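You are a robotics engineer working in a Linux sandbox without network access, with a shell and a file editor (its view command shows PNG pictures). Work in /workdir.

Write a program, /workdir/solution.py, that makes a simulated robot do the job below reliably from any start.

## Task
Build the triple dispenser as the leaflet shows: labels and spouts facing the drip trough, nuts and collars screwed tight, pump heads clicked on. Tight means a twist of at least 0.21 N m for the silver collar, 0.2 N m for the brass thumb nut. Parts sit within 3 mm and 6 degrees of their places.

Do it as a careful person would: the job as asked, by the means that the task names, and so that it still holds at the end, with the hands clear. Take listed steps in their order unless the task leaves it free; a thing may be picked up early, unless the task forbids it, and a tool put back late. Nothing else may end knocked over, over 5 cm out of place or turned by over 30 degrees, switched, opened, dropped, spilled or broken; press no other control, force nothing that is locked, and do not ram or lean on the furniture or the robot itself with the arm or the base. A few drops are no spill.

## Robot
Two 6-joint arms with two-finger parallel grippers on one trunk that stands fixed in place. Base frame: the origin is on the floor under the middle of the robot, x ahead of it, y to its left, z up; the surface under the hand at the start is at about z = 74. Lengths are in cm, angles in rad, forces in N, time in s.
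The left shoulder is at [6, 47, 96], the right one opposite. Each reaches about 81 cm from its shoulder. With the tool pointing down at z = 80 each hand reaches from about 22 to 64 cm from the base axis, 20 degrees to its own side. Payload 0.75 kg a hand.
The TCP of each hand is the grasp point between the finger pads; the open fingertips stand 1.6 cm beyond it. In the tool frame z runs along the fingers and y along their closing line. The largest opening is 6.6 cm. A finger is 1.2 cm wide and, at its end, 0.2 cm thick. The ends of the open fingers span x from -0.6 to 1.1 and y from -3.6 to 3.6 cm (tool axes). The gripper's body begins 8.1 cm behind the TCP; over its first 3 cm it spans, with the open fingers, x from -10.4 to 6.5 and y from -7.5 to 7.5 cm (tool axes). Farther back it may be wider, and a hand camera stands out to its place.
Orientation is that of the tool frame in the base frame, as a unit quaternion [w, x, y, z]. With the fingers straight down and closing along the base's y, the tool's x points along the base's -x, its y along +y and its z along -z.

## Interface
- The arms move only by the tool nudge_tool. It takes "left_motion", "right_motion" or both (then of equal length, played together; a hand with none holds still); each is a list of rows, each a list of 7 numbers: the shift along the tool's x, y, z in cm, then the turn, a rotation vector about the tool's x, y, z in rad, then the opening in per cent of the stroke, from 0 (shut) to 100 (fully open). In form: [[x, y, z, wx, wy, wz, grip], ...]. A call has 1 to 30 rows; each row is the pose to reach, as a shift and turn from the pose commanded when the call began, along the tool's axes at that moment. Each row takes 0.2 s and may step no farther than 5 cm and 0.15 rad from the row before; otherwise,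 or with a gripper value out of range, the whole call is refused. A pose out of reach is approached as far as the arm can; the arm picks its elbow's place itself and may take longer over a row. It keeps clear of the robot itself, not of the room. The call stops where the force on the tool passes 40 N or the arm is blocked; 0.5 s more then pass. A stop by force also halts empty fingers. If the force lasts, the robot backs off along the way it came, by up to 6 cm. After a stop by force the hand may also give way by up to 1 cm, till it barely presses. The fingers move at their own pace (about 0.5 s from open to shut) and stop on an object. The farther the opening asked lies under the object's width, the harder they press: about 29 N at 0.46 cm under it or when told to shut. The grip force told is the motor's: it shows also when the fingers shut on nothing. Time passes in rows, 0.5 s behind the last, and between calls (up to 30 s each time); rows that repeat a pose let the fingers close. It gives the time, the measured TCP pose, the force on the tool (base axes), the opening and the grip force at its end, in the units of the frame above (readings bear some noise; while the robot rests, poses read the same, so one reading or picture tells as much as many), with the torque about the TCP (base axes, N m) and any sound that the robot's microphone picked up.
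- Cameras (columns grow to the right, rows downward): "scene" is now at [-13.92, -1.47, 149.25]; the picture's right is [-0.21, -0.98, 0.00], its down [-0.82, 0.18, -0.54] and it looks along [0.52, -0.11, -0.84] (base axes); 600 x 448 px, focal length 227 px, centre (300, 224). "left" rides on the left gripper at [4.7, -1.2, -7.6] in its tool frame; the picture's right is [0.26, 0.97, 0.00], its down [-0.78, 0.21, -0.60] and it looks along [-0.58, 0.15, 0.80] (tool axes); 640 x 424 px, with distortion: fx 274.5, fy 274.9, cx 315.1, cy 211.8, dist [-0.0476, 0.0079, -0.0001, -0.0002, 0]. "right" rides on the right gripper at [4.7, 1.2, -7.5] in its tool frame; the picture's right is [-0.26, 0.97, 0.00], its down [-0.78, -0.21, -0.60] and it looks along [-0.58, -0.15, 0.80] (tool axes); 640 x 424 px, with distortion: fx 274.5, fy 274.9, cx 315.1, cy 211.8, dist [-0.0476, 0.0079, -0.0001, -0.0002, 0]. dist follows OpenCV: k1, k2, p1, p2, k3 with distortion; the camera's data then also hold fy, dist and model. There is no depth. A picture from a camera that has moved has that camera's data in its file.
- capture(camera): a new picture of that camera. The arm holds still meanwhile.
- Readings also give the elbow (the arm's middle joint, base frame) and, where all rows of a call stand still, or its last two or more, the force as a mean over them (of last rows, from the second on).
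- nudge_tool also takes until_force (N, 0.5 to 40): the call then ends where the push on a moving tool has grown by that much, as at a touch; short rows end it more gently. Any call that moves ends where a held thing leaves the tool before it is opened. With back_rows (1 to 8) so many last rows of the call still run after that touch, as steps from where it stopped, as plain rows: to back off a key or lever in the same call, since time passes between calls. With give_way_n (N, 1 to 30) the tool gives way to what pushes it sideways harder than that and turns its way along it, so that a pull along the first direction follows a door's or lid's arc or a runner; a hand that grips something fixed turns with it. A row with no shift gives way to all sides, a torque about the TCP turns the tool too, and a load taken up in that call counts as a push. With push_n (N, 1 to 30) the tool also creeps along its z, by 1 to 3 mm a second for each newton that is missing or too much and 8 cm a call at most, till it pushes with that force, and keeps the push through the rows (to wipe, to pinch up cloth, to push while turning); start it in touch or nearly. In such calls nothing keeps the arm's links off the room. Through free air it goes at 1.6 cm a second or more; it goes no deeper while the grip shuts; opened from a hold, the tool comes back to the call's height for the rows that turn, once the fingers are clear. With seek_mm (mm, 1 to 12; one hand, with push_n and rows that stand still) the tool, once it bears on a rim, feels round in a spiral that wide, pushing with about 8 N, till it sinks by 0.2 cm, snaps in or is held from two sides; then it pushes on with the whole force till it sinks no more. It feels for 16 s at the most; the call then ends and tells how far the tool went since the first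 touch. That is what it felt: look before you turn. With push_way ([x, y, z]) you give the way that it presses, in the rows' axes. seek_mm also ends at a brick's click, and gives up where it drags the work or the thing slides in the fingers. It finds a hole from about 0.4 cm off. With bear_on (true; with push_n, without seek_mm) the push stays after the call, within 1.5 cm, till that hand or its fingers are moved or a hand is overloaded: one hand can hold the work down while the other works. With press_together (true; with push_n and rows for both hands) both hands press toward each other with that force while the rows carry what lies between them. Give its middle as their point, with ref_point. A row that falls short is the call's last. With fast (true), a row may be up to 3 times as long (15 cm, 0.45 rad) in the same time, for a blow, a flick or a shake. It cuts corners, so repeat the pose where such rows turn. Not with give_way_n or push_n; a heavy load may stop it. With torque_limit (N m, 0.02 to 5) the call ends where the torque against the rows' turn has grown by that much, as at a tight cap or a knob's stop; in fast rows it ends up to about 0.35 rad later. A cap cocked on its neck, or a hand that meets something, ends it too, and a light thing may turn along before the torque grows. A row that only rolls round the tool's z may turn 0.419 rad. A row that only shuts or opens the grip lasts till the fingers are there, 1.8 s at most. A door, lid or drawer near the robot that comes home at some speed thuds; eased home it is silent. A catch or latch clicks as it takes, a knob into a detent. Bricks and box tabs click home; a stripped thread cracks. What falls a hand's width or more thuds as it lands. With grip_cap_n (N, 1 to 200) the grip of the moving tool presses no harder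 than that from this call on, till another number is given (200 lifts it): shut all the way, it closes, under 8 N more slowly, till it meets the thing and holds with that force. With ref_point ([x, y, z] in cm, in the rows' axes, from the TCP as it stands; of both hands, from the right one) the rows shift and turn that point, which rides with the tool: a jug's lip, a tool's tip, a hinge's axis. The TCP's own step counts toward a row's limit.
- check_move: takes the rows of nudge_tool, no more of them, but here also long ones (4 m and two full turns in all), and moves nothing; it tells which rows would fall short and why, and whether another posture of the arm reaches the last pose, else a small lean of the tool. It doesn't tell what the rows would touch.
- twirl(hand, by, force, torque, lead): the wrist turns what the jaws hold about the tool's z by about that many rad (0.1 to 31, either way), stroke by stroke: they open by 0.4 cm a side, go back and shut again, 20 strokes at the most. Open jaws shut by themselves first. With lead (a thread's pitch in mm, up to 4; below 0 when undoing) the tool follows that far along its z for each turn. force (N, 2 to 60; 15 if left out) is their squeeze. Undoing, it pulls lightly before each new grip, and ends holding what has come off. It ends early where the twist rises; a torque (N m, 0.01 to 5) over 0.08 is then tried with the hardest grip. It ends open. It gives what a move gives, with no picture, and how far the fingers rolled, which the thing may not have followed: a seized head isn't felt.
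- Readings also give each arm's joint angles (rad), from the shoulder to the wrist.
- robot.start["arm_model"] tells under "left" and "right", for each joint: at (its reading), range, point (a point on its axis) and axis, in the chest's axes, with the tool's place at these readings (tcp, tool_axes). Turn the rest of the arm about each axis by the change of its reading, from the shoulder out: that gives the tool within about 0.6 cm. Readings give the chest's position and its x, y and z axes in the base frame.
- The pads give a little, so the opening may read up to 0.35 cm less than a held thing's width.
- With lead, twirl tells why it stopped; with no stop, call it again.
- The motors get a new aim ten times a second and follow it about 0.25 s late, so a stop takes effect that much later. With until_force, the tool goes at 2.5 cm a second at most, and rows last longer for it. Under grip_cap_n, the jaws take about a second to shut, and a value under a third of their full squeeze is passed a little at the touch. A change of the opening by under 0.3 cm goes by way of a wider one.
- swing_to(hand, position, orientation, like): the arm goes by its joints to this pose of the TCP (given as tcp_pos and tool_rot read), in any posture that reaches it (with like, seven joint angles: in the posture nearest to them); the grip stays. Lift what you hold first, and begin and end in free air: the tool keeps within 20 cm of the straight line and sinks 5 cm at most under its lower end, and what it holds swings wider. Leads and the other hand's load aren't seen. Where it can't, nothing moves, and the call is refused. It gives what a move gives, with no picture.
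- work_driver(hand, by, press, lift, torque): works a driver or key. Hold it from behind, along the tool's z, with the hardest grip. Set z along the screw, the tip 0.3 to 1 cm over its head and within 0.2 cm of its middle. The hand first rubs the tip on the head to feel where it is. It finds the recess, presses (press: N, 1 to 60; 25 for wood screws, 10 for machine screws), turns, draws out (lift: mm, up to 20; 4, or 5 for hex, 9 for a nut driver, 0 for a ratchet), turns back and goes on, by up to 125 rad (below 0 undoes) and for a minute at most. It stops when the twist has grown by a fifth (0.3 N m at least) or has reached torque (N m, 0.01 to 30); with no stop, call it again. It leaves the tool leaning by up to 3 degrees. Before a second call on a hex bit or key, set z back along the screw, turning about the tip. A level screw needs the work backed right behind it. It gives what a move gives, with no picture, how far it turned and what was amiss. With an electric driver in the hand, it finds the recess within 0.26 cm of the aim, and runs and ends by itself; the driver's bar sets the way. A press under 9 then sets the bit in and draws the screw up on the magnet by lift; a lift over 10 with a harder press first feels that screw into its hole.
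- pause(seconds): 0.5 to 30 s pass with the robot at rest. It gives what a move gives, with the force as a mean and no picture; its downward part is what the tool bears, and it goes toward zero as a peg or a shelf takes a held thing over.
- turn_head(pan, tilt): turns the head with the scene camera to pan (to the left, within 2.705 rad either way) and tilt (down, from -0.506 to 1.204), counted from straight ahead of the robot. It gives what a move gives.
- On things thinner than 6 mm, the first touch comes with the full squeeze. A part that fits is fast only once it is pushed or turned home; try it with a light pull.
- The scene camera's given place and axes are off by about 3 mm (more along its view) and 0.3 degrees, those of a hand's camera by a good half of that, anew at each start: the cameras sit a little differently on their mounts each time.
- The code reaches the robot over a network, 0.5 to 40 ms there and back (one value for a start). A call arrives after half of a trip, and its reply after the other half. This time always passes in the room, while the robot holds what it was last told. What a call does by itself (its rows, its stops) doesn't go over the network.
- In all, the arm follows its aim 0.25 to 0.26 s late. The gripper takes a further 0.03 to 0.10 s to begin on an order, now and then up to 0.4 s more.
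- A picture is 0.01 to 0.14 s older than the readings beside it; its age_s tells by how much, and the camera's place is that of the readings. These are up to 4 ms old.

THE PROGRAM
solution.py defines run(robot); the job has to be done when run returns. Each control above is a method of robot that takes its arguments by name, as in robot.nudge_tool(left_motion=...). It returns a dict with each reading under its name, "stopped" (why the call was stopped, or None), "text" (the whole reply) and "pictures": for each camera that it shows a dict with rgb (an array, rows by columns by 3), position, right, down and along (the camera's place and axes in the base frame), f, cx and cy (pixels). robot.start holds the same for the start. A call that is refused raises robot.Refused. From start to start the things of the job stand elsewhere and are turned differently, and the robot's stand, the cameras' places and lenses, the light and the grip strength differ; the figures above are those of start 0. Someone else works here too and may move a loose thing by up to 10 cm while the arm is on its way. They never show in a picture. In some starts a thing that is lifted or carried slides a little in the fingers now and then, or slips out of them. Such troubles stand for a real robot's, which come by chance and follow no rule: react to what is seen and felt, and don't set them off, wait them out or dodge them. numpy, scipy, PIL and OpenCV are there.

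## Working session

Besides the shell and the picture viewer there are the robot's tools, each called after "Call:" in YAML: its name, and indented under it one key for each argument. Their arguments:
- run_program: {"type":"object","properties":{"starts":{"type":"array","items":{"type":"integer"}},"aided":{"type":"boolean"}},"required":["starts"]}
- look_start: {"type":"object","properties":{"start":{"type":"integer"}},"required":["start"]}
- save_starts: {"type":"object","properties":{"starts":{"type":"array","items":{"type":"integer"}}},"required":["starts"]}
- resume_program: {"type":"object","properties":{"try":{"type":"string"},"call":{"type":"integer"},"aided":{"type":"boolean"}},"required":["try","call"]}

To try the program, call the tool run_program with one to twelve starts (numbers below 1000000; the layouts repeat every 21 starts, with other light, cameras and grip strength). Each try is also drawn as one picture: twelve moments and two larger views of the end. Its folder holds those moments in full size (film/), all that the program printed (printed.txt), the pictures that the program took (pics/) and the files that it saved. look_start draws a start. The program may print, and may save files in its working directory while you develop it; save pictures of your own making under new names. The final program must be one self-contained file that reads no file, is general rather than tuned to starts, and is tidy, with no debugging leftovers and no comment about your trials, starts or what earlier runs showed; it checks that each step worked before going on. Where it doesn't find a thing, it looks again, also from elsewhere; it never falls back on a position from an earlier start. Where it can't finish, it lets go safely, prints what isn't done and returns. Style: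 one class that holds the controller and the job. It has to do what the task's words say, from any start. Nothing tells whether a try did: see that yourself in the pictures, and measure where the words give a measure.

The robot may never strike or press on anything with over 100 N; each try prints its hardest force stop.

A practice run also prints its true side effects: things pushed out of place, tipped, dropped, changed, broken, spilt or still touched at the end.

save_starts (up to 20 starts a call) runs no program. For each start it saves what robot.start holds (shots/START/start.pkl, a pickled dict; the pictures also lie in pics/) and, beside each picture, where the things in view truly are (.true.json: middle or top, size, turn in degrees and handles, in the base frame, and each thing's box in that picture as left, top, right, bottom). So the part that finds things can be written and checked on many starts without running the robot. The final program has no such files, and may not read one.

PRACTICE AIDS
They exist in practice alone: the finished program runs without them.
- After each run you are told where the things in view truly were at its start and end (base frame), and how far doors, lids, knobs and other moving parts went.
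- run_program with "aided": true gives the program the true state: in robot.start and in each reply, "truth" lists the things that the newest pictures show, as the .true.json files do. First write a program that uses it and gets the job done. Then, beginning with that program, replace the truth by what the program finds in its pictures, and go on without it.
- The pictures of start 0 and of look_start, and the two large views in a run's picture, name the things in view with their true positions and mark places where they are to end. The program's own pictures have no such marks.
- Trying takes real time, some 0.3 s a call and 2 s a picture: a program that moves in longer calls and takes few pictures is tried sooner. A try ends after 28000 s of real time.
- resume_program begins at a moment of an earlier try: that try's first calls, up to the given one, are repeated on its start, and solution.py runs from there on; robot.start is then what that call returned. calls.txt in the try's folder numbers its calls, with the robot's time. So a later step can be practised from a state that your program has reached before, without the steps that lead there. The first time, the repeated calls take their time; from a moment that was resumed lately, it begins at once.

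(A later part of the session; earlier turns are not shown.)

```bash
cd /workdir && cat src/k_hand.py
```

```text
    # -------------------------------------------------------------- picking up and setting down

    def source(self, part):
        """The station at which a part lies."""
        T = self.world.place(part)
        return Station(self.world, part, spins(T, 1 if part.kind.alike else 24), 11.0 if part.name == "pump" else HOVER, True)

    def grasp(self, part, hold, source, lift=True):
        """Shuts a hand on a part, and lifts it."""
        world, hand, grip = self.world, hold.hand, hold.grip
        planned = world.place(part)
        tool = inv(planned) @ source.best(hold)[1] @ hold.tool
        self.grip[hand] = 100 * grip.opening / OPEN
        self.travel(hand, shifted(planned @ tool, UP * HOVER))
        world.loosen(part, (0.15, 0.15, 0, 0, 0, 0.02) if part.parent is None else SEATED)
        for heights in ((HOVER - 0.7, 0.1), ()):
            self.check(hand, part)
            if norm(gap(planned, world.place(part))[:3]) > 1.5:
                raise Trouble(f"the {part.name} stands elsewhere")
            goal = world.place(part) @ tool
            goal = shifted(goal, UP * max(TABLE - 0.05 - apply(goal, np.vstack(finger_hulls(grip.opening)))[:, 2].min(), 0))
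            if heights:
                self.sink(hand, [shifted(goal, UP * height) for height in heights], 0.5)
        self.settle(hand, goal, apply(inv(tool), grip.spot), 0.08)
        if world.tool(hand)[2, 3] - goal[2, 3] > grip.spot[2] - grip.floor - 0.15:
            raise Trouble(f"the fingers do not get around the {part.name}")
        if abs(self.set_grip(hand, 0) - grip.width + 0.05) > 0.45:
            self.set_grip(hand, grip.opening)
            raise Trouble(f"the {part.name} was not caught")
        T, tool = world.place(part), world.tool(hand)
        if lift:
            T = stepped(T, np.r_[0, 0, 0, gap(T @ hold.lifted, T @ hold.tool)[3:]], apply(T, grip.spot))
        world.put(part, shifted(T, -tool[:3, 1] * apply(inv(tool) @ T, grip.spot)[1]), hand, np.zeros(6))
        world.loosen(part, (0.1, 0.03, 0.12, 0.015, 0.04, 0.02), tool)
        part.grip = grip
        if lift:
            self.rise(hand, source.rise)

    def goal_for(self, part, T, height=0.0):
        """The tool's pose that holds its load at a height over T, turned as little as the load's shape allows."""
        now = self.world.place(part)
        spin = wrap(yaw_of(inv(T) @ now), 2 * np.pi / part.kind.alike if part.kind.alike else 1e-9)
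        T = T @ pose(rot=turn((0, 0, yaw_of(inv(T) @ now) - spin)))
        return shifted(T, UP * height) @ inv(part.local)

    def handiest(self, part, poses, height):
        """The one of the poses to which the load is best brought from a height over it."""
        hold = Hold(part.parent, part.grip, inv(part.local), inv(part.local))
        T = Station(self.world, part, poses, height).best(hold)[1]
        return min(poses, key=lambda T: strain(hold.hand, shifted(T @ hold.tool, UP * height), 60.4)) if T is None else T

    def release(self, part, T, parent=None):
        """Opens the hand on a part that now stands at T."""
        hand = part.parent
        self.relax(hand)
        self.world.put(part, T, parent, STANDING if parent is None else SEATED)
        self.set_grip(hand, part.grip.loose)

    def set_down(self, part, poses):
        hand, T = part.parent, self.handiest(part, poses, 1.8)
        self.travel(hand, shifted(T, 1.8 * UP) @ inv(part.local))
        self.look(hand)
        for height in (-0.25, -0.7):
            if self.lower(part, T, height):
                break
        now = self.world.place(part)
        self.release(part, standing(*now[:2, 3], yaw_of(now)))
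        self.rise(hand)

    def put_by(self, part, hands=HANDS, keep_out=(), target=None):
        """Moves a part to a free spot on the table from which one of the hands takes it easily, to a target if that is known."""
        world, source, holds = self.world, self.source(part), holds_of(part.kind)
        spots = free_spots(world, part, keep_out)
        grips = np.array([T[:3, 3] for T, _ in spots]).reshape(-1, 3) + UP * (part.kind.grips[0].spot[2] + HOVER)
        first = np.min([np.maximum(reach_cost(hand, grips), best_hold([hold for hold in holds if hold.hand == hand], [source])[0])
                        for hand in HANDS], 0)
        later = np.min([reach_cost(hand, grips) for hand in hands], 0)
        own = 0.015 * np.linalg.norm(grips - world.place(part)[:3, 3], axis=1) + [0.12 * max(4.5 - left, 0) ** 2 for _, left in spots]
        onward, plans = [hold for hold in holds_of(part.kind, FITTING) if hold.hand in hands], {}

        def cost_of(k):
            station = Station(world, part, spins(spots[k][0], 2 if part.kind.alike == 2 else 24))
            cost, hold = best_hold(holds, [source, station])
            if hold is None:
                return np.inf
            plans[k] = hold, station
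            again = Station(world, part, spins(station.best(hold)[1], 1 if part.kind.alike else 24), picking=True)
            return 0.5 * cost + own[k] + best_hold(onward, [again] + [target] * (target is not None), 12)[0]

        bounds = 0.5 * first + later + own + 0.6
        order = np.argsort(bounds)
        chosen = cheapest([(bounds[k], k) for k in np.r_[order[:30], order[30:1500:21]]], cost_of)[1]
        if chosen is None:
            raise Trouble(f"there is no way to move the {part.name}")
        hold, station = plans[chosen]
        self.grasp(part, hold, source)
        self.set_down(part, station.poses)

    # -------------------------------------------------------------- fitting

    def seat_of(self, seat):
        return self.world.place(seat.parent) @ seat.local

    def height(self, part, seat):
        return self.world.place(part)[2, 3] - self.seat_of(seat)[2, 3]

    def lower(self, part, T, height, speed=0.2, press=0.0):
        """Lowers the load to a height over the pose T; tells whether it came to bear on something."""
        start = self.world.place(part)[2, 3] - T[2, 3]
        return self.sink(part.parent, [self.goal_for(part, T, level) for level in np.linspace(start, height, 5)[1:]], speed, press, False)

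    def witness(self, hand):
        """The other hand's camera looks at what a hand is doing on the rack."""
        if self.watching == other(hand):
            self.world.loosen(self.rack, (0.05, 0.05, 0, 0, 0, 0.003))
            self.check(other(hand), self.rack)

    def align(self, part, seat, height):
        """Holds the load exactly over its seat, by what both cameras show of the two."""
        hand = part.parent
        for again in range(3):
            if again < 2:
                self.witness(hand)
            self.look(hand)
            goal = self.goal_for(part, self.seat_of(seat), height)
            miss = gap(self.world.place(part), goal @ part.local)
            if norm(miss[:2]) < 0.07 and abs(miss[5]) < 0.008 and abs(miss[2]) < 0.3 and norm(miss[3:5]) < 0.03:
                break
            self.settle(hand, goal, part.local[:3, 3], 0.06)

    def wiggle(self, part, seat, radius):
        """Circles with a light push, so that the load finds its way in."""
        hand, targets = part.parent, []
        goal = self.goal_for(part, self.seat_of(seat), self.height(part, seat) - 0.25)
        twist = radius / max(np.abs(part.shape.corners[..., 0]).max(), 4) * (part.kind.alike > 0)
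        for k in range(1, 31):
            size, angle = min(k / 22, 1, (30 - k) / 4), k * np.pi / 3.3
            step = size * np.r_[radius * np.cos(angle), radius * np.sin(angle), 0, 0, 0, twist * np.sin(0.62 * angle)]
            targets.append(joints_for(hand, within_reach(hand, self.world.as_read(hand, stepped(goal, step)))))
        self.drive(hand, targets, False, until_force=30)
        self.world.loosen(self.rack, (0.1, 0.1, 0, 0, 0, 0.006))

    def passes(self, part, seat, level):
        """Lowers the load till it is under a level; false if it bears on something before."""
        for beyond in (0.25, 0.65):
            touched = self.lower(part, self.seat_of(seat), level - beyond)
            if touched or self.height(part, seat) < level - 0.1:
                break
        return self.height(part, seat) < level

    def enter(self, part, seat, catch):
        """Gets the load past a height at which it may catch."""
        level = max(catch - 0.4, (catch + seat.thread) / 2)
        for radius in (0.25, 0.4, 0.6, 0.4):
            self.align(part, seat, catch + 0.5)
            if self.passes(part, seat, level):
                return
            self.wiggle(part, seat, radius)
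            if self.passes(part, seat, level):
                return
            self.rise(part.parent, 0.6)
        raise Trouble(f"the {part.name} does not go in")

    def insert(self, part, seat):
        """Lowers the load into its seat and lets go of it there."""
        hand, over = part.parent, seat.catches[0] + 1.2
        T = self.handiest(part, spins(self.seat_of(seat), part.kind.alike or 24), over)
        self.travel(hand, shifted(T, UP * over) @ inv(part.local))
        self.watch(other(hand), T[:3, 3] + UP * seat.catches[0], T @ inv(part.local))
        for catch in seat.catches:
            if self.height(part, seat) > catch + 1.5:
                self.lower(part, self.seat_of(seat), catch + 0.7, 0.5)
            self.enter(part, seat, catch)
        if self.height(part, seat) > seat.thread + 1.2:
            self.lower(part, self.seat_of(seat), seat.thread + 0.6, 0.5)
        for radius in (0.2, 0.4, 0):
            self.lower(part, self.seat_of(seat), seat.thread - 0.35)
            if self.height(part, seat) < seat.thread + 0.3:
                break
            if not radius:
                raise Trouble(f"the {part.name} does not go all the way in")
            self.wiggle(part, seat, radius)
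        if seat.clicks:
            self.click(part, seat)
        self.release(part, self.goal_for(part, self.seat_of(seat), seat.thread) @ part.local, seat.parent)
        self.rise(hand, seat.catches[0] + 0.5 if part.name == "collar" else HOVER)
        self.check(hand, part)

    def click(self, part, seat):
        """Presses the load home till it is heard."""
        for depth in (0.5, 1.0, 1.8):
            if "snap" not in self.heard:
                self.lower(part, self.seat_of(seat), self.height(part, seat) - depth, press=8 * depth)
        if "snap" not in self.heard:
            raise Trouble(f"the {part.name} does not click")

    def fetch(self, part, seat):
        """Picks a part up in a way that suits its seat, by way of a handier spot if need be."""
        holds = holds_of(part.kind, FITTING)
        target = Station(self.world, part, spins(self.seat_of(seat), part.kind.alike or 24), seat.catches[0] + 1.2)
        costs = {hand: best_hold([hold for hold in holds if hold.hand == hand], [target])[0] for hand in HANDS}
        least = min(costs.values())
        if least == np.inf:
            raise Trouble(f"the place of the {part.name} is out of reach")
        for detour in (4.0, 6.0, np.inf):
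            if part.name not in BOTTLES or self.label_known(part):
                source = self.source(part)
                cost, hold = best_hold(holds, [source, target], np.inf if part.name == "pump" else least + detour)
                if hold is not None and (cost < least + detour or part.name == "pump"):
                    return self.grasp(part, hold, source)
            if part.name != "pump":
                self.uncover(part)
                self.put_by(part, [hand for hand in HANDS if costs[hand] < least + 1.2], target=target)
        raise Trouble(f"the {part.name} cannot be brought to its place")

    # -------------------------------------------------------------- screwing

    def around(self, hand, part, roll, above=0.0):
        """The upright tool pose, with the last joint at roll, whose pads flank a threaded part."""
        T = pose(self.world.place(part)[:3, 3] + UP * (TIP + 0.3 + above), DOWN)
        q = joints_for(hand, self.world.as_read(hand, T))
        return T @ pose(rot=turn((0, 0, roll - q[5]))) @ pose((-0.05, 0, 0))

    def stroke(self, hand, part, seat, by, force, pace, limit):
        """Grips a threaded part, turns it and lets go; tells whether the twist reached the limit."""
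        world, grip = self.world, part.kind.grips[0]
        if abs(self.joints(hand)[5] + by) > ROLL + 0.1:
            self.roll(hand, -np.sign(by) * ROLL)
        world.loosen(self.rack, (0.15, 0.15, 0, 0, 0, 0.008))
        self.check(hand, self.rack)
        goal = self.around(hand, part, self.joints(hand)[5])
        self.settle(hand, goal, np.zeros(3))
        if world.tool(hand)[2, 3] - goal[2, 3] > 0.4:
            raise Trouble(f"the fingers do not get around the {part.name}")
        if abs(self.set_grip(hand, 0, force) - grip.width + 0.1) > 0.4:
            raise Trouble(f"the {part.name} was not caught on its thread")
        if part.turned < 5 and by > 0:
            self.follow(hand, [shifted(world.tool(hand), -UP * (0.1 + seat.pitch / 2))], 0.4, False, until_force=30)
        start = self.joints(hand)[5]
        stopped = self.roll(hand, start + by, pace, torque_limit=limit)
        turned = self.joints(hand)[5] - start
        sunk = min(seat.pitch * turned / (2 * np.pi), max(self.height(part, seat), 0))
        part.turned, part.local = part.turned + turned, shifted(part.local, -UP * sunk)
        world.loosen(part, (0, 0, sunk / 3, 0, 0, 0))
        self.set_grip(hand, grip.width + 1.5)
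        if hand in self.adrift:
            self.anchor(hand)
        self.trim(hand, self.around(hand, part, self.joints(hand)[5]), np.zeros(3), 0.35)
        return "torque" in stopped

    def screw(self, part, seat):
        """Runs a threaded part down, fast at first, and tightens it with the hardest grip."""
        hand = min(HANDS, key=lambda hand: norm(self.seat_of(seat)[:2, 3] - SHOULDER[hand][:2]) - 5 * (hand == "right"))
        self.grip[hand] = 100 * (part.kind.grips[0].width + 1.5) / OPEN
        self.travel(hand, self.around(hand, part, -ROLL, HOVER))
        self.watch(other(hand), self.seat_of(seat)[:3, 3], self.around(hand, part, 0))
        self.witness(hand)
        self.look(hand)
        self.sink(hand, [self.around(hand, part, -ROLL, above) for above in (HOVER - 0.7, 0)], 0.5)
        travel, tight = 2 * np.pi * seat.thread / seat.pitch, False
        for _ in range(int(travel / ROLL / 2) + 7):
            if part.turned < travel - 8.5:
                binds = self.stroke(hand, part, seat, 2 * ROLL, 200 if part.turned > 5 else 15, 0.41, 0.18)
            else:
                binds = self.stroke(hand, part, seat, 2 * ROLL, 200, 0.19, 0.18)
            if binds or part.turned > travel + 2:
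                tight = any(self.stroke(hand, part, seat, 0.7, 200, 0.05, limit) for limit in TIGHT)
                if tight:
                    break
        self.rise(hand, HOVER + 2)
        self.witness(hand)
        self.look(hand)
        if not tight or self.height(part, seat) > 0.35:
            raise Trouble(f"the {part.name} does not get tight")
```

```bash
cd /workdir && cat src/j_see.py src/g_find.py
```

```text
    # -------------------------------------------------------------- looking

    @staticmethod
    def eyeing(hand, spot, distance, pitch, yaw):
        """The tool pose from which a hand's camera has a spot in the free part of its picture, and the camera's place."""
        eye = np.array([4.72, -1.24 * side_of(hand), -7.58])
        rot = pitched(0, 0, 0, pitch, yaw)[:3, :3]
        T = pose(spot - rot @ (eye + distance * np.array([-0.28, 0.08 * side_of(hand), 0.957])), rot)
        return T, apply(T, eye)

    def free_hands(self):
        return [hand for hand in HANDS if self.world.load(hand) is None]

    def viewpoint(self, spot, distance, normals=(UP,), part=None):
        """A hand and a tool pose whose camera has a free view of a spot, from the side of one of the normals."""
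        options = []
        for hand in self.free_hands():
            for yaw in np.radians(np.arange(-180, 180, 20)):
                for pitch in np.radians(np.arange(-20, 41, 15)):
                    T, eye = self.eyeing(hand, spot, distance, pitch, yaw)
                    facing = max(normal @ (eye - spot) / distance for normal in normals)
                    if facing > 0.3:
                        cost = 4 * (1 - facing) + strain(hand, T, 59.5)
                        options.append((cost, (cost, hand, T, eye)))

        def cost_of(option):
            cost, hand, T, eye = option
            line = spot + np.outer(np.linspace(0.12, 1, 25), eye - spot)
            hidden = Room(self.world, hand, [part]).distance(line, table=False).min() < 0.8
            return cost + 3 * hidden if np.min(Room(self.world, hand).clearance([T], OPEN)) > 2.5 else np.inf

        chosen = cheapest(options, cost_of)[1]
        return None if chosen is None else chosen[1:3]

    def watch(self, hand, spot, busy):
        """Sets a hand's camera on a spot from the side, clear of the other hand at its pose busy."""
        room, self.watching = Room(self.world, hand, extra=[(SWEPT, busy)]), None
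        options = [(0.12 * (distance - 30) + 3 * abs(pitch - 0.8) + 1.5 * abs(yaw - 1.05),
                    self.eyeing(hand, spot, distance, pitch, -side_of(hand) * yaw)[0])
                   for distance in (30, 34, 38, 43) for pitch in (0.8, 0.6, 0.4) for yaw in (1.05, 1.3, 0.8, 1.9)]
        now = self.world.tool(hand)
        options += [(cost - 0.8, now) for cost, T in options if norm(gap(now, T) * (1, 1, 1, 25, 25, 25)) < 7.5]
        for _, T in sorted(options, key=lambda option: option[0]):
            if (T is now or strain(hand, T, 59.5) < 1.5) and np.min(room.clearance([T], OPEN)) > 2.9:
                if T is not now:
                    if self.route(hand, T)[0] > 0:
                        continue
                    self.grip[hand] = 100.0
                    self.travel(hand, T)
                self.watching = hand
                return

    def look_from(self, hand, T):
        self.grip[hand] = 100.0
        self.travel(hand, T)
        return self.capture(hand)

    def survey(self):
        """Finds the table and the rack, learns the errors of both arms, and gives views of the whole table."""
        world = self.world
        for hand in HANDS:
            self.anchor(hand)
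            self.follow(hand, [parked(hand)], 3.6)
            world.learn_mount(self.robot.capture(camera=hand)["pictures"][hand], hand)
        self.take(self.robot.turn_head(pan=0.0, tilt=0.9))
        scene = self.capture("scene")
        world.table = table_outline(scene)
        for name, area in (("rack", WHOLE_TABLE), ("leaflet", (60, 92, -35, 35))):
            found = Search(world, [scene], area).find(KINDS[name])
            if not found:
                raise Trouble(f"the {name} is not to be seen")
            world.add(KINDS[name], found[0][1])
        rack, views = world.parts[0], [scene]
        self.rack = rack
        world.observe(scene, world.parts)
        for hand in HANDS:
            side = side_of(hand)
            view = self.look_from(hand, pitched(world.place(rack)[0, 3] - 9, 15 * side, 103, 0.0, -0.26 * side))
            world.observe(view, [rack], world.register(view, [rack], 0.13))
            views += [view] + self.sweep(hand, world.parts)
        return views

    def sweep(self, hand, parts, shift=0.0):
        """Views from all over one hand's half of the table."""
        views, side = [], side_of(hand)
        for x, y, pitch in SWEEP:
            views.append(self.look_from(hand, pitched(x, (y + shift) * side, 103, pitch, -0.26 * side)))
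            self.world.observe(views[-1], parts, self.world.register(views[-1], parts))
        return views

    def take_stock(self, views):
        """Adds the things that the views show and that are still missing; gives the names of those not found."""
        world = self.world
        for stock in STOCK:
            for view in views:
                world.aim(view)
            search = Search(world, views)
            for name in stock:
                missing = stock[name] - len(world.named(name))
                rest = pose(1.4 * UP * (name == "bar"))
                for score, T in search.find(KINDS[name], missing, rest)[:missing] if missing else ():
                    if score < 1:
                        break
                    new = [world.add(KINDS[name], T)]
                    if name == "stand":
                        new += [world.add(KINDS["pump"], T @ pose((5.5 * k, 0, 10.6 - FLANGE)), new[0], SEATED) for k in (-1, 0, 1)]
                    if name == "bar":
                        new.append(world.add(KINDS["rest"], T @ inv(rest)))
                    for part in new:
                        search.leave_out(part.shape, world.place(part))
            for view in views:
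                world.observe(view, world.parts, world.register(view, world.parts) if stock is STOCK[0] else ())
        for view in views:
            world.read_labels(view)
        return [name for stock in STOCK for name in stock if len(world.named(name)) < stock[name]]

    def look(self, hand, part=None):
        """Fits what a hand's camera shows, loads included; tells whether a part is where it is thought to be."""
        world = self.world
        view = self.view = self.capture(hand)
        held = [thing for thing in world.parts if thing.parent in HANDS]
        family = [] if part is None else world.family(part)
        standing_parts = [thing for thing in world.parts if thing not in held + self.lost]
        hints = dict(world.register(view, standing_parts, 0.025))
        there = True
        if part is not None:
            T = hints.get(part, world.place(part))
            seems = T @ inv(world.place(part))
            edges = [outline(view, kin.shape, seems @ world.place(kin), world.blockers(view, kin)) for kin in family]
            score, at = slide(view, part.kind, T, 1.0, 0.12, [np.concatenate(column) for column in zip(*edges)])
            there = score > 0.35
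            for kin in family:
                hints[kin] = at @ inv(world.place(part)) @ world.place(kin)
        for thing in held:
            tool, T = world.tool(thing.parent), world.place(thing)
            if thing.parent == hand:
                world.loosen(thing, (0.04, 0.01, 0.06, 0.004, 0.025, 0.004), tool)
            pivot = apply(T, thing.grip.spot)
            swing = np.clip(0.12 / np.linalg.norm(thing.shape.corners - thing.grip.spot, axis=-1).max(), 0.008, 0.04)
            steps = [(np.r_[0.06 * UP, 0, 0, 0], 9), (np.r_[0.06 * np.cross(tool[:3, 1], UP), 0, 0, 0], 4),
                     (np.r_[0, 0, 0, swing * tool[:3, 1]], int(0.17 / swing))]
            score, step = match(view, outline(view, thing.shape, T, world.blockers(view, thing)), steps, pivot)
            if score > 0.3:
                hints[thing] = stepped(T, step, pivot)
        parts = [thing for thing in standing_parts + held if there or thing not in family]
        found = world.observe(view, parts, [hint for hint in hints.items() if hint[0] in parts])
        return there and (part is None or max(found.get(kin, (0,))[0] for kin in family) > 0.3)

    def check(self, hand, part):
        """Makes sure with a hand's camera that a part is where it is thought to be."""
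        if not self.look(hand, part):
            self.lose(part)
            raise Trouble(f"the {part.name} is not where it should be")

    def seek(self, part, views=()):
        """Finds a part again that is not where it was: nearby first, then all over the table."""
        world, views = self.world, list(views)
        x, y = world.place(part)[:2, 3]
        reach = 13 + np.abs(part.shape.corners[..., :2]).max()
        area = x - reach, x + reach, y - reach, y + reach
        others = [thing for thing in world.parts if thing not in world.family(part)]
        for stage in range(4):
            if stage == 1:
                for distance, normal in ((34, UP), (28, turn((0.5 * np.sign(y), 0, 0)) @ UP)):
                    where = self.viewpoint(np.array([x, y, TABLE + 2]), distance, [normal], part)
                    if where is not None:
                        views.append(self.look_from(*where))
                        world.observe(views[-1], others, world.register(views[-1], others, 0.025))
            if stage > 1:
                area = WHOLE_TABLE
                views += [view for hand in self.free_hands() if hand == HANDS[(stage + int(y < 0)) % 2] for view in self.sweep(hand, others)]
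            if views:
                search = Search(world, views, area, world.family(part))
                rests = [pose(), pose(1.4 * UP)] if part.name == "bar" else [pose()]
                found = [entry for rest in rests for entry in search.find(part.kind, 1, rest)]
                score, T = max(found, key=lambda entry: entry[0], default=(0, None))
                if score > 1:
                    world.put(part, T)
                    self.lost.remove(part)
                    part.faces[:] = 0
                    world.observe(views[-1], world.parts)
                    for view in views:
                        world.read_labels(view)
                    return
        raise Trouble(f"the {part.name} is not to be found")

    def label_known(self, bottle):
        """Looks at a bottle's sides till the label's is known, and makes that side its front."""
        world = self.world
        for looks in range(3):
            first, second = np.sort(bottle.faces)[:1:-1]
            if (first > 0.4 and first > second + 0.4) or (first > -0.2 and second < -0.3):
                side = int(bottle.faces.argmax())
                bottle.local, bottle.faces = spins(bottle.local, 4)[side], np.array([3.0, -1, -1, -1])
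                return True
            T = world.place(bottle)
            normals = [-side[:3, 1] for side, seen in zip(spins(T, 4), bottle.faces) if seen > min(-0.3, second - 0.01)]
            where = self.viewpoint(apply(T, (0, 0, 4.5)), 22 + 4 * looks, normals, bottle)
            if where is None or looks == 2:
                return False
            self.grip[where[0]] = 100.0
            self.travel(*where)
            self.check(where[0], bottle)
            world.read_labels(self.view)


# ------------------------------------------------------------------ finding things

CELL = 0.35
SURE = {"conditioner": 0.08, "head": 0.26, "nut": 0.25, "trough": 0.25, "bar": 0.27, "grid": 0.2, "collar": 0.19}
WHOLE_TABLE = (16, 84, -66, 66)


def table_outline(view):
    """The corners of the table top, from a view of all of it."""
    image = (painted("table", view.tint) > 0.5).astype(np.uint8) * view.free
    count, labels = cv2.connectedComponents(cv2.morphologyEx(image, cv2.MORPH_OPEN, np.ones((3, 3))))
    top = labels == 1 + np.bincount(labels.ravel(), minlength=count + 1)[1:].argmax()
    spots = view.on_level(np.argwhere(top)[::3, ::-1], TABLE)[:, :2]
    return cv2.boxPoints(cv2.minAreaRect(spots.astype(np.float32)))


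def stencil(kind, rest, level):
    """The cut through a resting shape at a level, less a band around it, on the search grid."""
    half = int((np.linalg.norm(apply(rest, kind.shape.corners)[..., :2], axis=-1).max() + 1.5) / CELL)
    x, y = np.meshgrid(*[np.arange(-half, half + 1) * CELL] * 2, indexing="ij")
    inside = kind.shape.distance(apply(inv(rest), np.c_[x.ravel(), y.ravel(), np.full(x.size, level)])).reshape(x.shape) < 0.03
    away = ndimage.distance_transform_edt(~inside) * CELL
    band = (away > 0.4) & (away < 1.3)
    return (inside / max(inside.sum(), 1) - band / band.sum()).astype(np.float32)


class Search:
    """Looks for kinds of things in several views at once, leaving out what is known."""

    def __init__(self, world, views, area=WHOLE_TABLE, without=()):
        self.world, self.views = world, views
        self.x, self.y = np.meshgrid(np.arange(area[0], area[1], CELL), np.arange(area[2], area[3], CELL), indexing="ij")
        self.roofs = [np.zeros(view.free.shape, np.float32) for view in views]
        self.known = []
        self.inside = world.from_edge(np.stack([self.x, self.y], -1))
        for part in world.parts:
            if part not in without:
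                self.leave_out(part.shape, world.place(part))

    def leave_out(self, shape, T):
        self.known.append((shape, T))
        for view, roof in zip(self.views, self.roofs):
            own = np.zeros_like(roof)
            for corners in sorted(apply(T, shape.corners), key=lambda c: c[:, 2].max()):
                view.cover(own, corners, float(corners[:, 2].max()), 1)
            np.maximum(roof, own, out=roof)

    def paint_map(self, paint, level):
        """How much of a paint the views show at each cell of a level over the table."""
        size = self.x.shape[::-1]
        few = [cv2.resize(axis, (size[0] // 8 + 2, size[1] // 8 + 2), interpolation=cv2.INTER_LINEAR) for axis in (self.x, self.y)]
        cells = np.c_[few[0].ravel(), few[1].ravel(), np.full(few[0].size, TABLE + level)]
        total, weight = np.zeros(self.x.shape, np.float32), np.float32(0.05)
        for view, roof in zip(self.views, self.roofs):
            local = apply(inv(view.T), cells)
            sharp = np.minimum(view.focal[0] / np.maximum(local[:, 2], 1) / 8, 1.5) * (local[:, 2] > 2)
            pixels, sharp = (cv2.resize(values.astype(np.float32).reshape(few[0].shape + (-1,)), size)
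                             for values in (view.pixels(local), sharp))
            clear = sharp * view.sample(view.free, pixels) * (view.sample(roof, pixels) < TABLE + level - 0.6)
            total, weight = total + clear * painted(paint, view.sample(view.tint, pixels)), weight + clear
        return (total / weight * (self.inside > 0.5)).astype(np.float32)

    def candidates(self, kind, rest, levels, count):
        """The likeliest poses by colour alone, and the step between the turns that were tried."""
        maps = [self.paint_map(kind.paint, level) for level in levels]
        stencils = [stencil(kind, rest, level) for level in levels]
        first, last = kind.turns if rest[2, 2] > 0.9 else (0, 2 * np.pi)
        step = np.clip(3.5 / (len(stencils[0]) * CELL), 0.1, 0.26)
        best, yaws = np.full(self.x.shape, -1, np.float32), np.zeros(self.x.shape)
        for yaw in np.arange(first, last + 0.01, step):
            score = 0
            for image, cut in zip(maps, stencils):
                spin = cv2.getRotationMatrix2D((len(cut) // 2,) * 2, np.degrees(yaw), 1)
                score = score + cv2.filter2D(image, -1, cv2.warpAffine(cut, spin, cut.shape), borderType=cv2.BORDER_CONSTANT)
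            yaws[score > best] = yaw
            best = np.maximum(best, score)
        best = best / len(levels) * (self.inside > 1.2)
        peaks = np.argwhere((best == ndimage.maximum_filter(best, 9)) & (best > 0.08))
        peaks = sorted(map(tuple, peaks), key=lambda p: -best[p])[:count]
        return [(best[p], standing(self.x[p], self.y[p], yaws[p]) @ rest) for p in peaks], step

    def confirm(self, kind, T, twist):
        """The edge contrast that the best views show for a thing near T, and where they show it."""
        seen = [outline(view, kind.shape, T)[3].sum() * view.focal[0] / norm(T[:3, 3] - view.T[:3, 3]) for view in self.views]
        scores, steps, weights = [], [], []
        for k in np.argsort(seen)[::-1][:4]:
            view = self.views[k]
            if seen[k] > 0.2 * max(seen):
                edges = outline(view, kind.shape, T, self.known)
                score, at = slide(view, kind, T, 1.0, twist, edges)
                scores.append(score)
                steps.append(gap(T, at))
                weights.append(edges[3].sum() * view.focal[0] / norm(T[:3, 3] - view.T[:3, 3]) + 1e-6)
        if not scores:
            return 0.0, T
        return np.average(scores, weights=weights), stepped(T, np.average(steps, 0, weights * (np.array(scores) + 0.01) ** 4))

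    def find(self, kind, count=1, rest=None, levels=None):
        """Likely (score, pose) of a kind, best first; a score over 1 is that of a thing that is there."""
        rest = np.eye(4) if rest is None else rest
        candidates, step = self.candidates(kind, rest, levels or kind.levels, count + 3)
        scored = []
        for colour, T in candidates:
            if colour < 0.35 * candidates[min(count, len(candidates)) - 1][0]:
                continue
            ways = [stepped(T, np.r_[0, 0, 0, 0, 0, np.radians(yaw)]) for yaw in kind.doubts]
            edge, T = max((self.confirm(kind, way, step) for way in ways), key=lambda c: c[0])
            scored.append((np.sqrt(colour) * edge ** 2 / SURE.get(kind.name, 0.17), T))
        chosen = []
        for entry in sorted(scored, key=lambda c: -c[0]):
            if all(norm(gap(entry[1], other[1])[:3]) > 2.0 for other in chosen):
                chosen.append(entry)
        return chosen
```

```bash
cd /workdir && cat src/i_ctrl.py src/e_kin.py
```

```text
# ------------------------------------------------------------------ the controller and the job

class Trouble(Exception):
    """A step did not work."""


def pitched(x, y, z, pitch=0.0, yaw=0.0):
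    """A tool pose with the fingers down, pitched forward and then turned."""
    return pose((x, y, z), turn((0, 0, yaw)) @ turn((0, -pitch, 0)) @ DOWN)


def parked(hand):
    return pitched(27, 51 * side_of(hand), 106, 0.0, -0.26 * side_of(hand))


SWEEP = ((27, 18, -0.1), (50, 21, 0.0), (52, 43, 0.0), (39, 45, -0.1), (27, 43, -0.1))
SMALLEST = np.array([0.0015, 0.003, 0.003, 0.0012, 0.0012, 0.002])
TOUCH, ROLL, TIGHT = 4.5, 2.75, (0.27, 0.22)


class Builder:
    """Moves the arms, keeps track of the parts and builds the dispenser."""

    def __init__(self, robot):
        self.robot, self.world = robot, World()
        self.aim, self.grip, self.view = {}, {hand: 100.0 for hand in HANDS}, None
        self.learned = {hand: np.zeros((2, 6)) for hand in HANDS}
        self.ways = {hand: np.zeros(6) for hand in HANDS}
        self.adrift, self.lost, self.heard = set(HANDS), [], ""
        self.rack = self.stand_at = self.watching = None
        self.take(robot.start)

    # -------------------------------------------------------------- talking to the robot

    def take(self, reply):
        for hand in HANDS:
            self.world.note(hand, Reading(hand, reply))
        return reply

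    def joints(self, hand):
        return self.world.readings[hand].joints

    def command(self, hand, q, way):
        """The command that brings to q joints that move this way (+1, -1) or rest (0)."""
        steady, friction = lag_of(q)
        forth, back = self.learned[hand]
        return np.clip(q + steady + (forth + back) / 2 + way * np.maximum(friction + (forth - back) / 2, 0), *STOPS)

    def anchor(self, hand):
        """Makes the commanded pose exactly known again, in free air."""
        self.ways[hand] = np.zeros(6)
        q = self.command(hand, self.joints(hand), 0)
        T = tool_at(hand, q)
        like = np.insert(q * (-1, 1, 1, -1, 1, -1) if hand == "left" else q, 2, 0.0)
        try:
            self.take(self.robot.swing_to(hand=hand, position=T[:3, 3].tolist(), like=like.tolist(),
                                          orientation=np.roll(Rotation.from_matrix(T[:3, :3]).as_quat(), 1).tolist()))
            self.aim[hand] = T
            self.adrift.discard(hand)
        except self.robot.Refused:
            self.aim.setdefault(hand, self.world.readings[hand].pose)

    def send(self, hand, steps, **options):
        """Plays steps from the commanded pose; notices a lost load and a stop that was not asked for."""
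        rows = [[*map(float, step), self.grip[hand]] for step in steps]
        aims = [self.aim[hand] @ pose(step[:3], turn(step[3:])) for step in [np.zeros(6)] + list(steps)]
        reply = self.take(self.robot.nudge_tool(**{hand + "_motion": rows}, **options))
        stopped, part, q = reply["stopped"] or "", self.world.load(hand), self.joints(hand)
        self.heard += "".join(line for line in reply["text"].splitlines() if line.startswith("heard"))
        self.aim[hand] = aims[-1]
        if stopped:
            self.adrift.add(hand)
            self.ways[hand] = np.zeros(6)
            self.aim[hand] = nearest_on(aims, tool_at(hand, q)) if "row's line" in stopped else tool_at(hand, q + lag_of(q)[0])
        if part is not None and ("left the tool" in stopped or self.world.readings[hand].width < part.grip.width - 0.55):
            self.lose(part)
            raise Trouble(f"the {part.name} slipped from the fingers")
        if stopped and not options:
            raise Trouble(f"the {hand} arm was {stopped}")
        return reply

    def play(self, hand, aims, **options):
        """Commands the poses one after the other, with more rows where a step is too long."""
        poses, last = [], self.aim[hand]
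        for T in aims:
            step = gap(last, T)
            count = int(max(norm(step[:3]) / 4.8, norm(step[3:]) / 0.14)) + 1
            poses += [stepped(last, step * (k + 1) / count) for k in range(count)]
            last = T
        for first in range(0, len(poses), 30):
            back = inv(self.aim[hand])
            reply = self.send(hand, [gap(np.eye(4), back @ T) for T in poses[first:first + 30]], **options)
            if reply["stopped"]:
                break
        return reply

    def roll(self, hand, to, pace=0.41, **options):
        """Turns the last joint alone toward an angle, by pace a row."""
        angle = np.clip(to - self.joints(hand)[5], -29.9 * pace, 29.9 * pace)
        angles = np.linspace(0, angle, int(abs(angle) / pace) + 2)[1:]
        return self.send(hand, np.outer(angles, np.eye(6)[5]), **options)["stopped"] or ""

    def relax(self, hand):
        """Takes the push off the tool where it stands."""
        self.ways[hand] = np.zeros(6)
        self.drive(hand, [self.joints(hand)], False, until_force=38)

    def set_grip(self, hand, width, force=200):
        self.grip[hand] = float(np.clip(100 * width / OPEN, 0, 100))
        self.play(hand, [self.aim[hand]] * 3, grip_cap_n=force)
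        return self.world.readings[hand].width

    def capture(self, camera):
        return self.world.view(self.robot.capture(camera=camera)["pictures"][camera], camera)

    def lose(self, part):
        """Notes that a part has to be sought."""
        part = part.parent if part.parent in self.world.named("stand") else part
        T = self.world.place(part)
        self.world.put(part, standing(*T[:2, 3], yaw_of(T)))
        if part not in self.lost:
            self.lost.append(part)

    # -------------------------------------------------------------- moving

    def drive(self, hand, targets, learn=True, **options):
        """Takes the joints through the targets, leading each by its sag and friction."""
        q, aims, ways = self.joints(hand), [], np.sign(self.ways[hand]) / 2
        for target in targets:
            moves = np.abs(target - q) > SMALLEST
            ways = np.where(moves, np.sign(target - q), ways)
            q = np.where(moves, target, q)
            aims.append(tool_at(hand, self.command(hand, q, ways)))
        self.ways[hand] = ways
        reply = self.play(hand, aims, **options)
        if learn and not reply["stopped"] and self.world.readings[hand].force[2] < TOUCH:
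            short = q - self.joints(hand)
            if np.abs(short).max() > 0.025:
                self.adrift.add(hand)
            else:
                short = np.clip(short, -0.01, 0.01) * (0.4, 0.5, 0.5, 0.25, 0.25, 0.25)
                self.learned[hand] = np.clip(self.learned[hand] + short * [ways == 1, ways == -1], -0.015, 0.015)
        return reply

    def follow(self, hand, tools, speed, learn=True, **options):
        """Moves the tool through true poses, easing in and out; speed in cm a row."""
        reads = [self.world.readings[hand].pose] + [self.world.as_read(hand, T) for T in tools]
        steps = [gap(a, b) for a, b in zip(reads, reads[1:])]
        marks = np.r_[0, np.cumsum([max(norm(s[:3]), 30 * norm(s[3:]), 1e-6) for s in steps])]
        ramp_rows = 3 if speed > 1 else 1
        count = int(np.ceil(marks[-1] / speed)) + ramp_rows - 1
        pace = np.minimum(np.minimum(np.arange(1, count + 1), np.arange(count, 0, -1) * 0.7) / ramp_rows, 1)
        targets = []
        for at in np.cumsum(pace) / pace.sum() * marks[-1]:
            k = min(np.searchsorted(marks, at - 1e-9) - 1, len(steps) - 1)
            T = stepped(reads[k], steps[k] * (at - marks[k]) / (marks[k + 1] - marks[k]))
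            targets.append(joints_for(hand, within_reach(hand, T)))
        return self.drive(hand, targets, learn, **options)

    def route(self, hand, goal):
        """The lowest way to a true pose that keeps clear of everything, and how much room it lacks."""
        part = self.world.load(hand)
        load = None if part is None else apply(part.local, part.shape.skin)
        width = max(self.world.readings[hand].width, self.grip[hand] * OPEN / 100)
        room, best = Room(self.world, hand), (np.inf, None)
        arm = Room(self.world, hand, self.world.parts + [BODY], self.world.arm(other(hand)))
        for tools in routes(hand, within_reach(hand, self.world.tool(hand)), goal):
            free = np.minimum(*room.clearance(tools, width, load))
            steps = np.arange(len(tools))
            wanted = np.minimum(np.minimum(free[0] - 0.2 + 0.5 * steps, free[-1] - 0.2 + 0.5 * steps[::-1]), 2.3)
            apart = np.minimum(*arm.clearance(tools, width, load, False))
            lack = max((wanted - free).max(), 4 * (min(apart[0] - 0.2, 2.8) - apart.min()))
            best = min(best, (lack, tools), key=lambda option: option[0])
            if lack <= 0:
                break
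        return best

    def travel(self, hand, goal):
        """Takes the tool to a true pose; the other arm is parked if it is in the way."""
        if hand in self.adrift:
            self.anchor(hand)
        if hand == self.watching:
            self.watching = None
        lack, tools = self.route(hand, goal)
        if lack > 0 and side_of(hand) * self.world.tool(other(hand))[1, 3] > -44:
            self.park(other(hand))
            lack, tools = self.route(hand, goal)
        if lack > 1.5:
            raise Trouble(f"the {hand} arm has no free way")
        self.follow(hand, tools[1:], 3.6)
        if hand in self.adrift:
            self.anchor(hand)
            self.follow(hand, [goal], 1.0)

    def park(self, hand):
        self.watching = None
        lack, tools = self.route(hand, parked(hand))
        if lack > 3:
            raise Trouble(f"the {hand} arm has no free way back")
        self.follow(hand, tools[1:], 3.6)

    def rise(self, hand, height=HOVER, speed=0.8):
        """Lifts the tool straight up."""
        now = self.world.tool(hand)
        self.follow(hand, [shifted(now, UP * up) for up in np.linspace(0, height, 5)[1:]], speed)

    def guard(self, hand):
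        """A change of the force that the joints' friction does not reach in the arm's posture."""
        return float(np.interp(self.joints(hand)[2] - CRANK, (0.6, 1.6), (25, 14)))

    def sink(self, hand, tools, speed, press=0.0, learn=True):
        """Moves through true poses; tells whether the tool came to bear on something, and then eases off."""
        stopped = self.follow(hand, tools, speed, learn, until_force=min(self.guard(hand) + press, 38))["stopped"]
        touched = bool(stopped) or self.world.readings[hand].force[2] > TOUCH
        if touched:
            self.relax(hand)
        return touched

    def trim(self, hand, goal, point, within=0.07):
        """Brings a point of the tool over its place at the goal pose, and turns the tool right, by the wrist."""
        for _ in range(4):
            now, q = self.world.tool(hand), self.joints(hand)
            miss = np.r_[(apply(goal, point) - apply(now, point))[:2], gap(now, goal)[5]]
            if norm(miss[:2]) < within and abs(miss[2]) < max(0.007, within / 12):
                break
            change = np.linalg.solve(jacobian(hand, q, apply(tool_at(hand, q), point))[[0, 1, 5], 3:], miss)
            change = np.r_[0, 0, 0, np.clip(change, -0.05, 0.05)]
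            run_up = -0.008 * np.sign(change) * (np.abs(change) > SMALLEST) * (np.abs(change) < 0.007)
            self.drive(hand, [q + run_up] * 2 * bool(run_up.any()) + [q + change])

    def settle(self, hand, goal, point, within=0.07):
        """Brings the tool to a goal close by, exactly over it and about at its height."""
        for _ in range(3):
            miss = gap(self.world.tool(hand), goal)
            if abs(miss[2]) < 0.2 and norm(miss[3:5]) < 0.025 and norm(miss[:2]) < 0.4:
                break
            if hand in self.adrift:
                self.anchor(hand)
            if self.sink(hand, [goal], 0.4) and self.world.readings[hand].force[2] > 2:
                break
        self.trim(hand, goal, point, within)


# ------------------------------------------------------------------ arm geometry

UPPER, FORE, HAND, CRANK = 30.59, 30.0, 19.97, 0.196
SHOULDER = {"left": np.array([6.0, 47.0, 96.0]), "right": np.array([6.0, -47.0, 96.0])}


def other(hand):
    return "left" if hand == "right" else "right"


def side_of(hand):
    return 1 if hand == "left" else -1


def joints_of(hand, readings):
    """The six joint angles, with the left arm's counted like the right arm's."""
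    q = np.delete(np.asarray(readings, float), 2)
    return q * (-1, 1, 1, -1, 1, -1) if hand == "left" else q


def tool_at(hand, q):
    base, fore = turn((0, 0, q[0])), turn((0, q[1] + q[2], 0))
    rot = base @ fore @ turn((0, 0, q[3])) @ turn((0, q[4], 0)) @ turn((0, 0, q[5]))
    wrist = base @ (UPPER * turn((0, q[1] + CRANK, 0))[:, 2] + FORE * fore[:, 2])
    return pose(SHOULDER[hand] + wrist + HAND * rot[:, 2], rot)


def wrist_of(T):
    return T[:3, 3] - HAND * T[:3, 2]


def within_reach(hand, T):
    """T, drawn toward the shoulder as far as needed."""
    span = wrist_of(T) - SHOULDER[hand]
    return shifted(T, span * min(60.35 / norm(span) - 1, 0))


def joints_for(hand, T):
    """Joint angles that put the tool at T, elbow up; None where it is out of reach."""
    wrist = wrist_of(T) - SHOULDER[hand]
    span = norm(wrist)
    if not 12 < span < UPPER + FORE:
        return None
    bend = np.arccos((span ** 2 - UPPER ** 2 - FORE ** 2) / (2 * UPPER * FORE))
    upper = np.arccos(wrist[2] / span) - np.arctan2(FORE * np.sin(bend), UPPER + FORE * np.cos(bend))
    base = np.arctan2(wrist[1], wrist[0])
    rest = (turn((0, 0, base)) @ turn((0, upper + bend, 0))).T @ T[:3, :3]
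    return np.array([base, upper - CRANK, bend + CRANK, np.arctan2(rest[1, 2], rest[0, 2]),
                     np.arccos(np.clip(rest[2, 2], -1, 1)), np.arctan2(rest[2, 1], -rest[2, 0])])


LOWEST = np.array([-2.95, -1.7, 0.3, -2.0, 0.2, -2.95])
HIGHEST = np.array([2.95, 1.215, 3.0, 2.0, 2.15, 2.95])
STOPS = (-3.05, -1.8, CRANK + 0.08, -3.05, 0.05, -3.05), (3.05, 1.22, 3.1, 3.05, 2.19, 3.05)


def posture(hand, T):
    """Joint angles for T that keep clear of the joints' ends and of a straight wrist, else None."""
    q = joints_for(hand, T)
    return q if q is not None and (q > LOWEST).all() and (q < HIGHEST).all() else None


def jacobian(hand, q, point=None):
    """The step of the tool, about a point on it, for each joint's turn."""
    base = turn((0, 0, q[0]))
    fore = base @ turn((0, q[1] + q[2], 0))
    tool = tool_at(hand, q)
    elbow = SHOULDER[hand] + UPPER * (base @ turn((0, q[1] + CRANK, 0)))[:, 2]
    wrist = elbow + FORE * fore[:, 2]
    axes = np.array([UP, base[:, 1], base[:, 1], fore[:, 2], fore @ turn((0, 0, q[3]))[:, 1], tool[:3, 2]])
    pivots = np.array([SHOULDER[hand], SHOULDER[hand], elbow, wrist, wrist, wrist])
    return np.vstack([np.cross(axes, (tool[:3, 3] if point is None else point) - pivots).T, axes.T])


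def lag_of(q):
    """How far each command has to lead its joint: the steady part, and the part due to friction."""
    upper, fore, tool = np.sin([q[1] + CRANK, q[1] + q[2], q[1] + q[2] + q[4]])
    steady = np.array([0, 35 - 17 * upper - 45 * fore - 3 * tool, 18 - 28 * fore, 0, 1, 0])
    friction = np.array([2.0, max(6, 8 * upper + 11 * fore + 2 * tool - 1), 8, 2, 2.5, 2.5])
    return steady / 1000, friction / 1000
```

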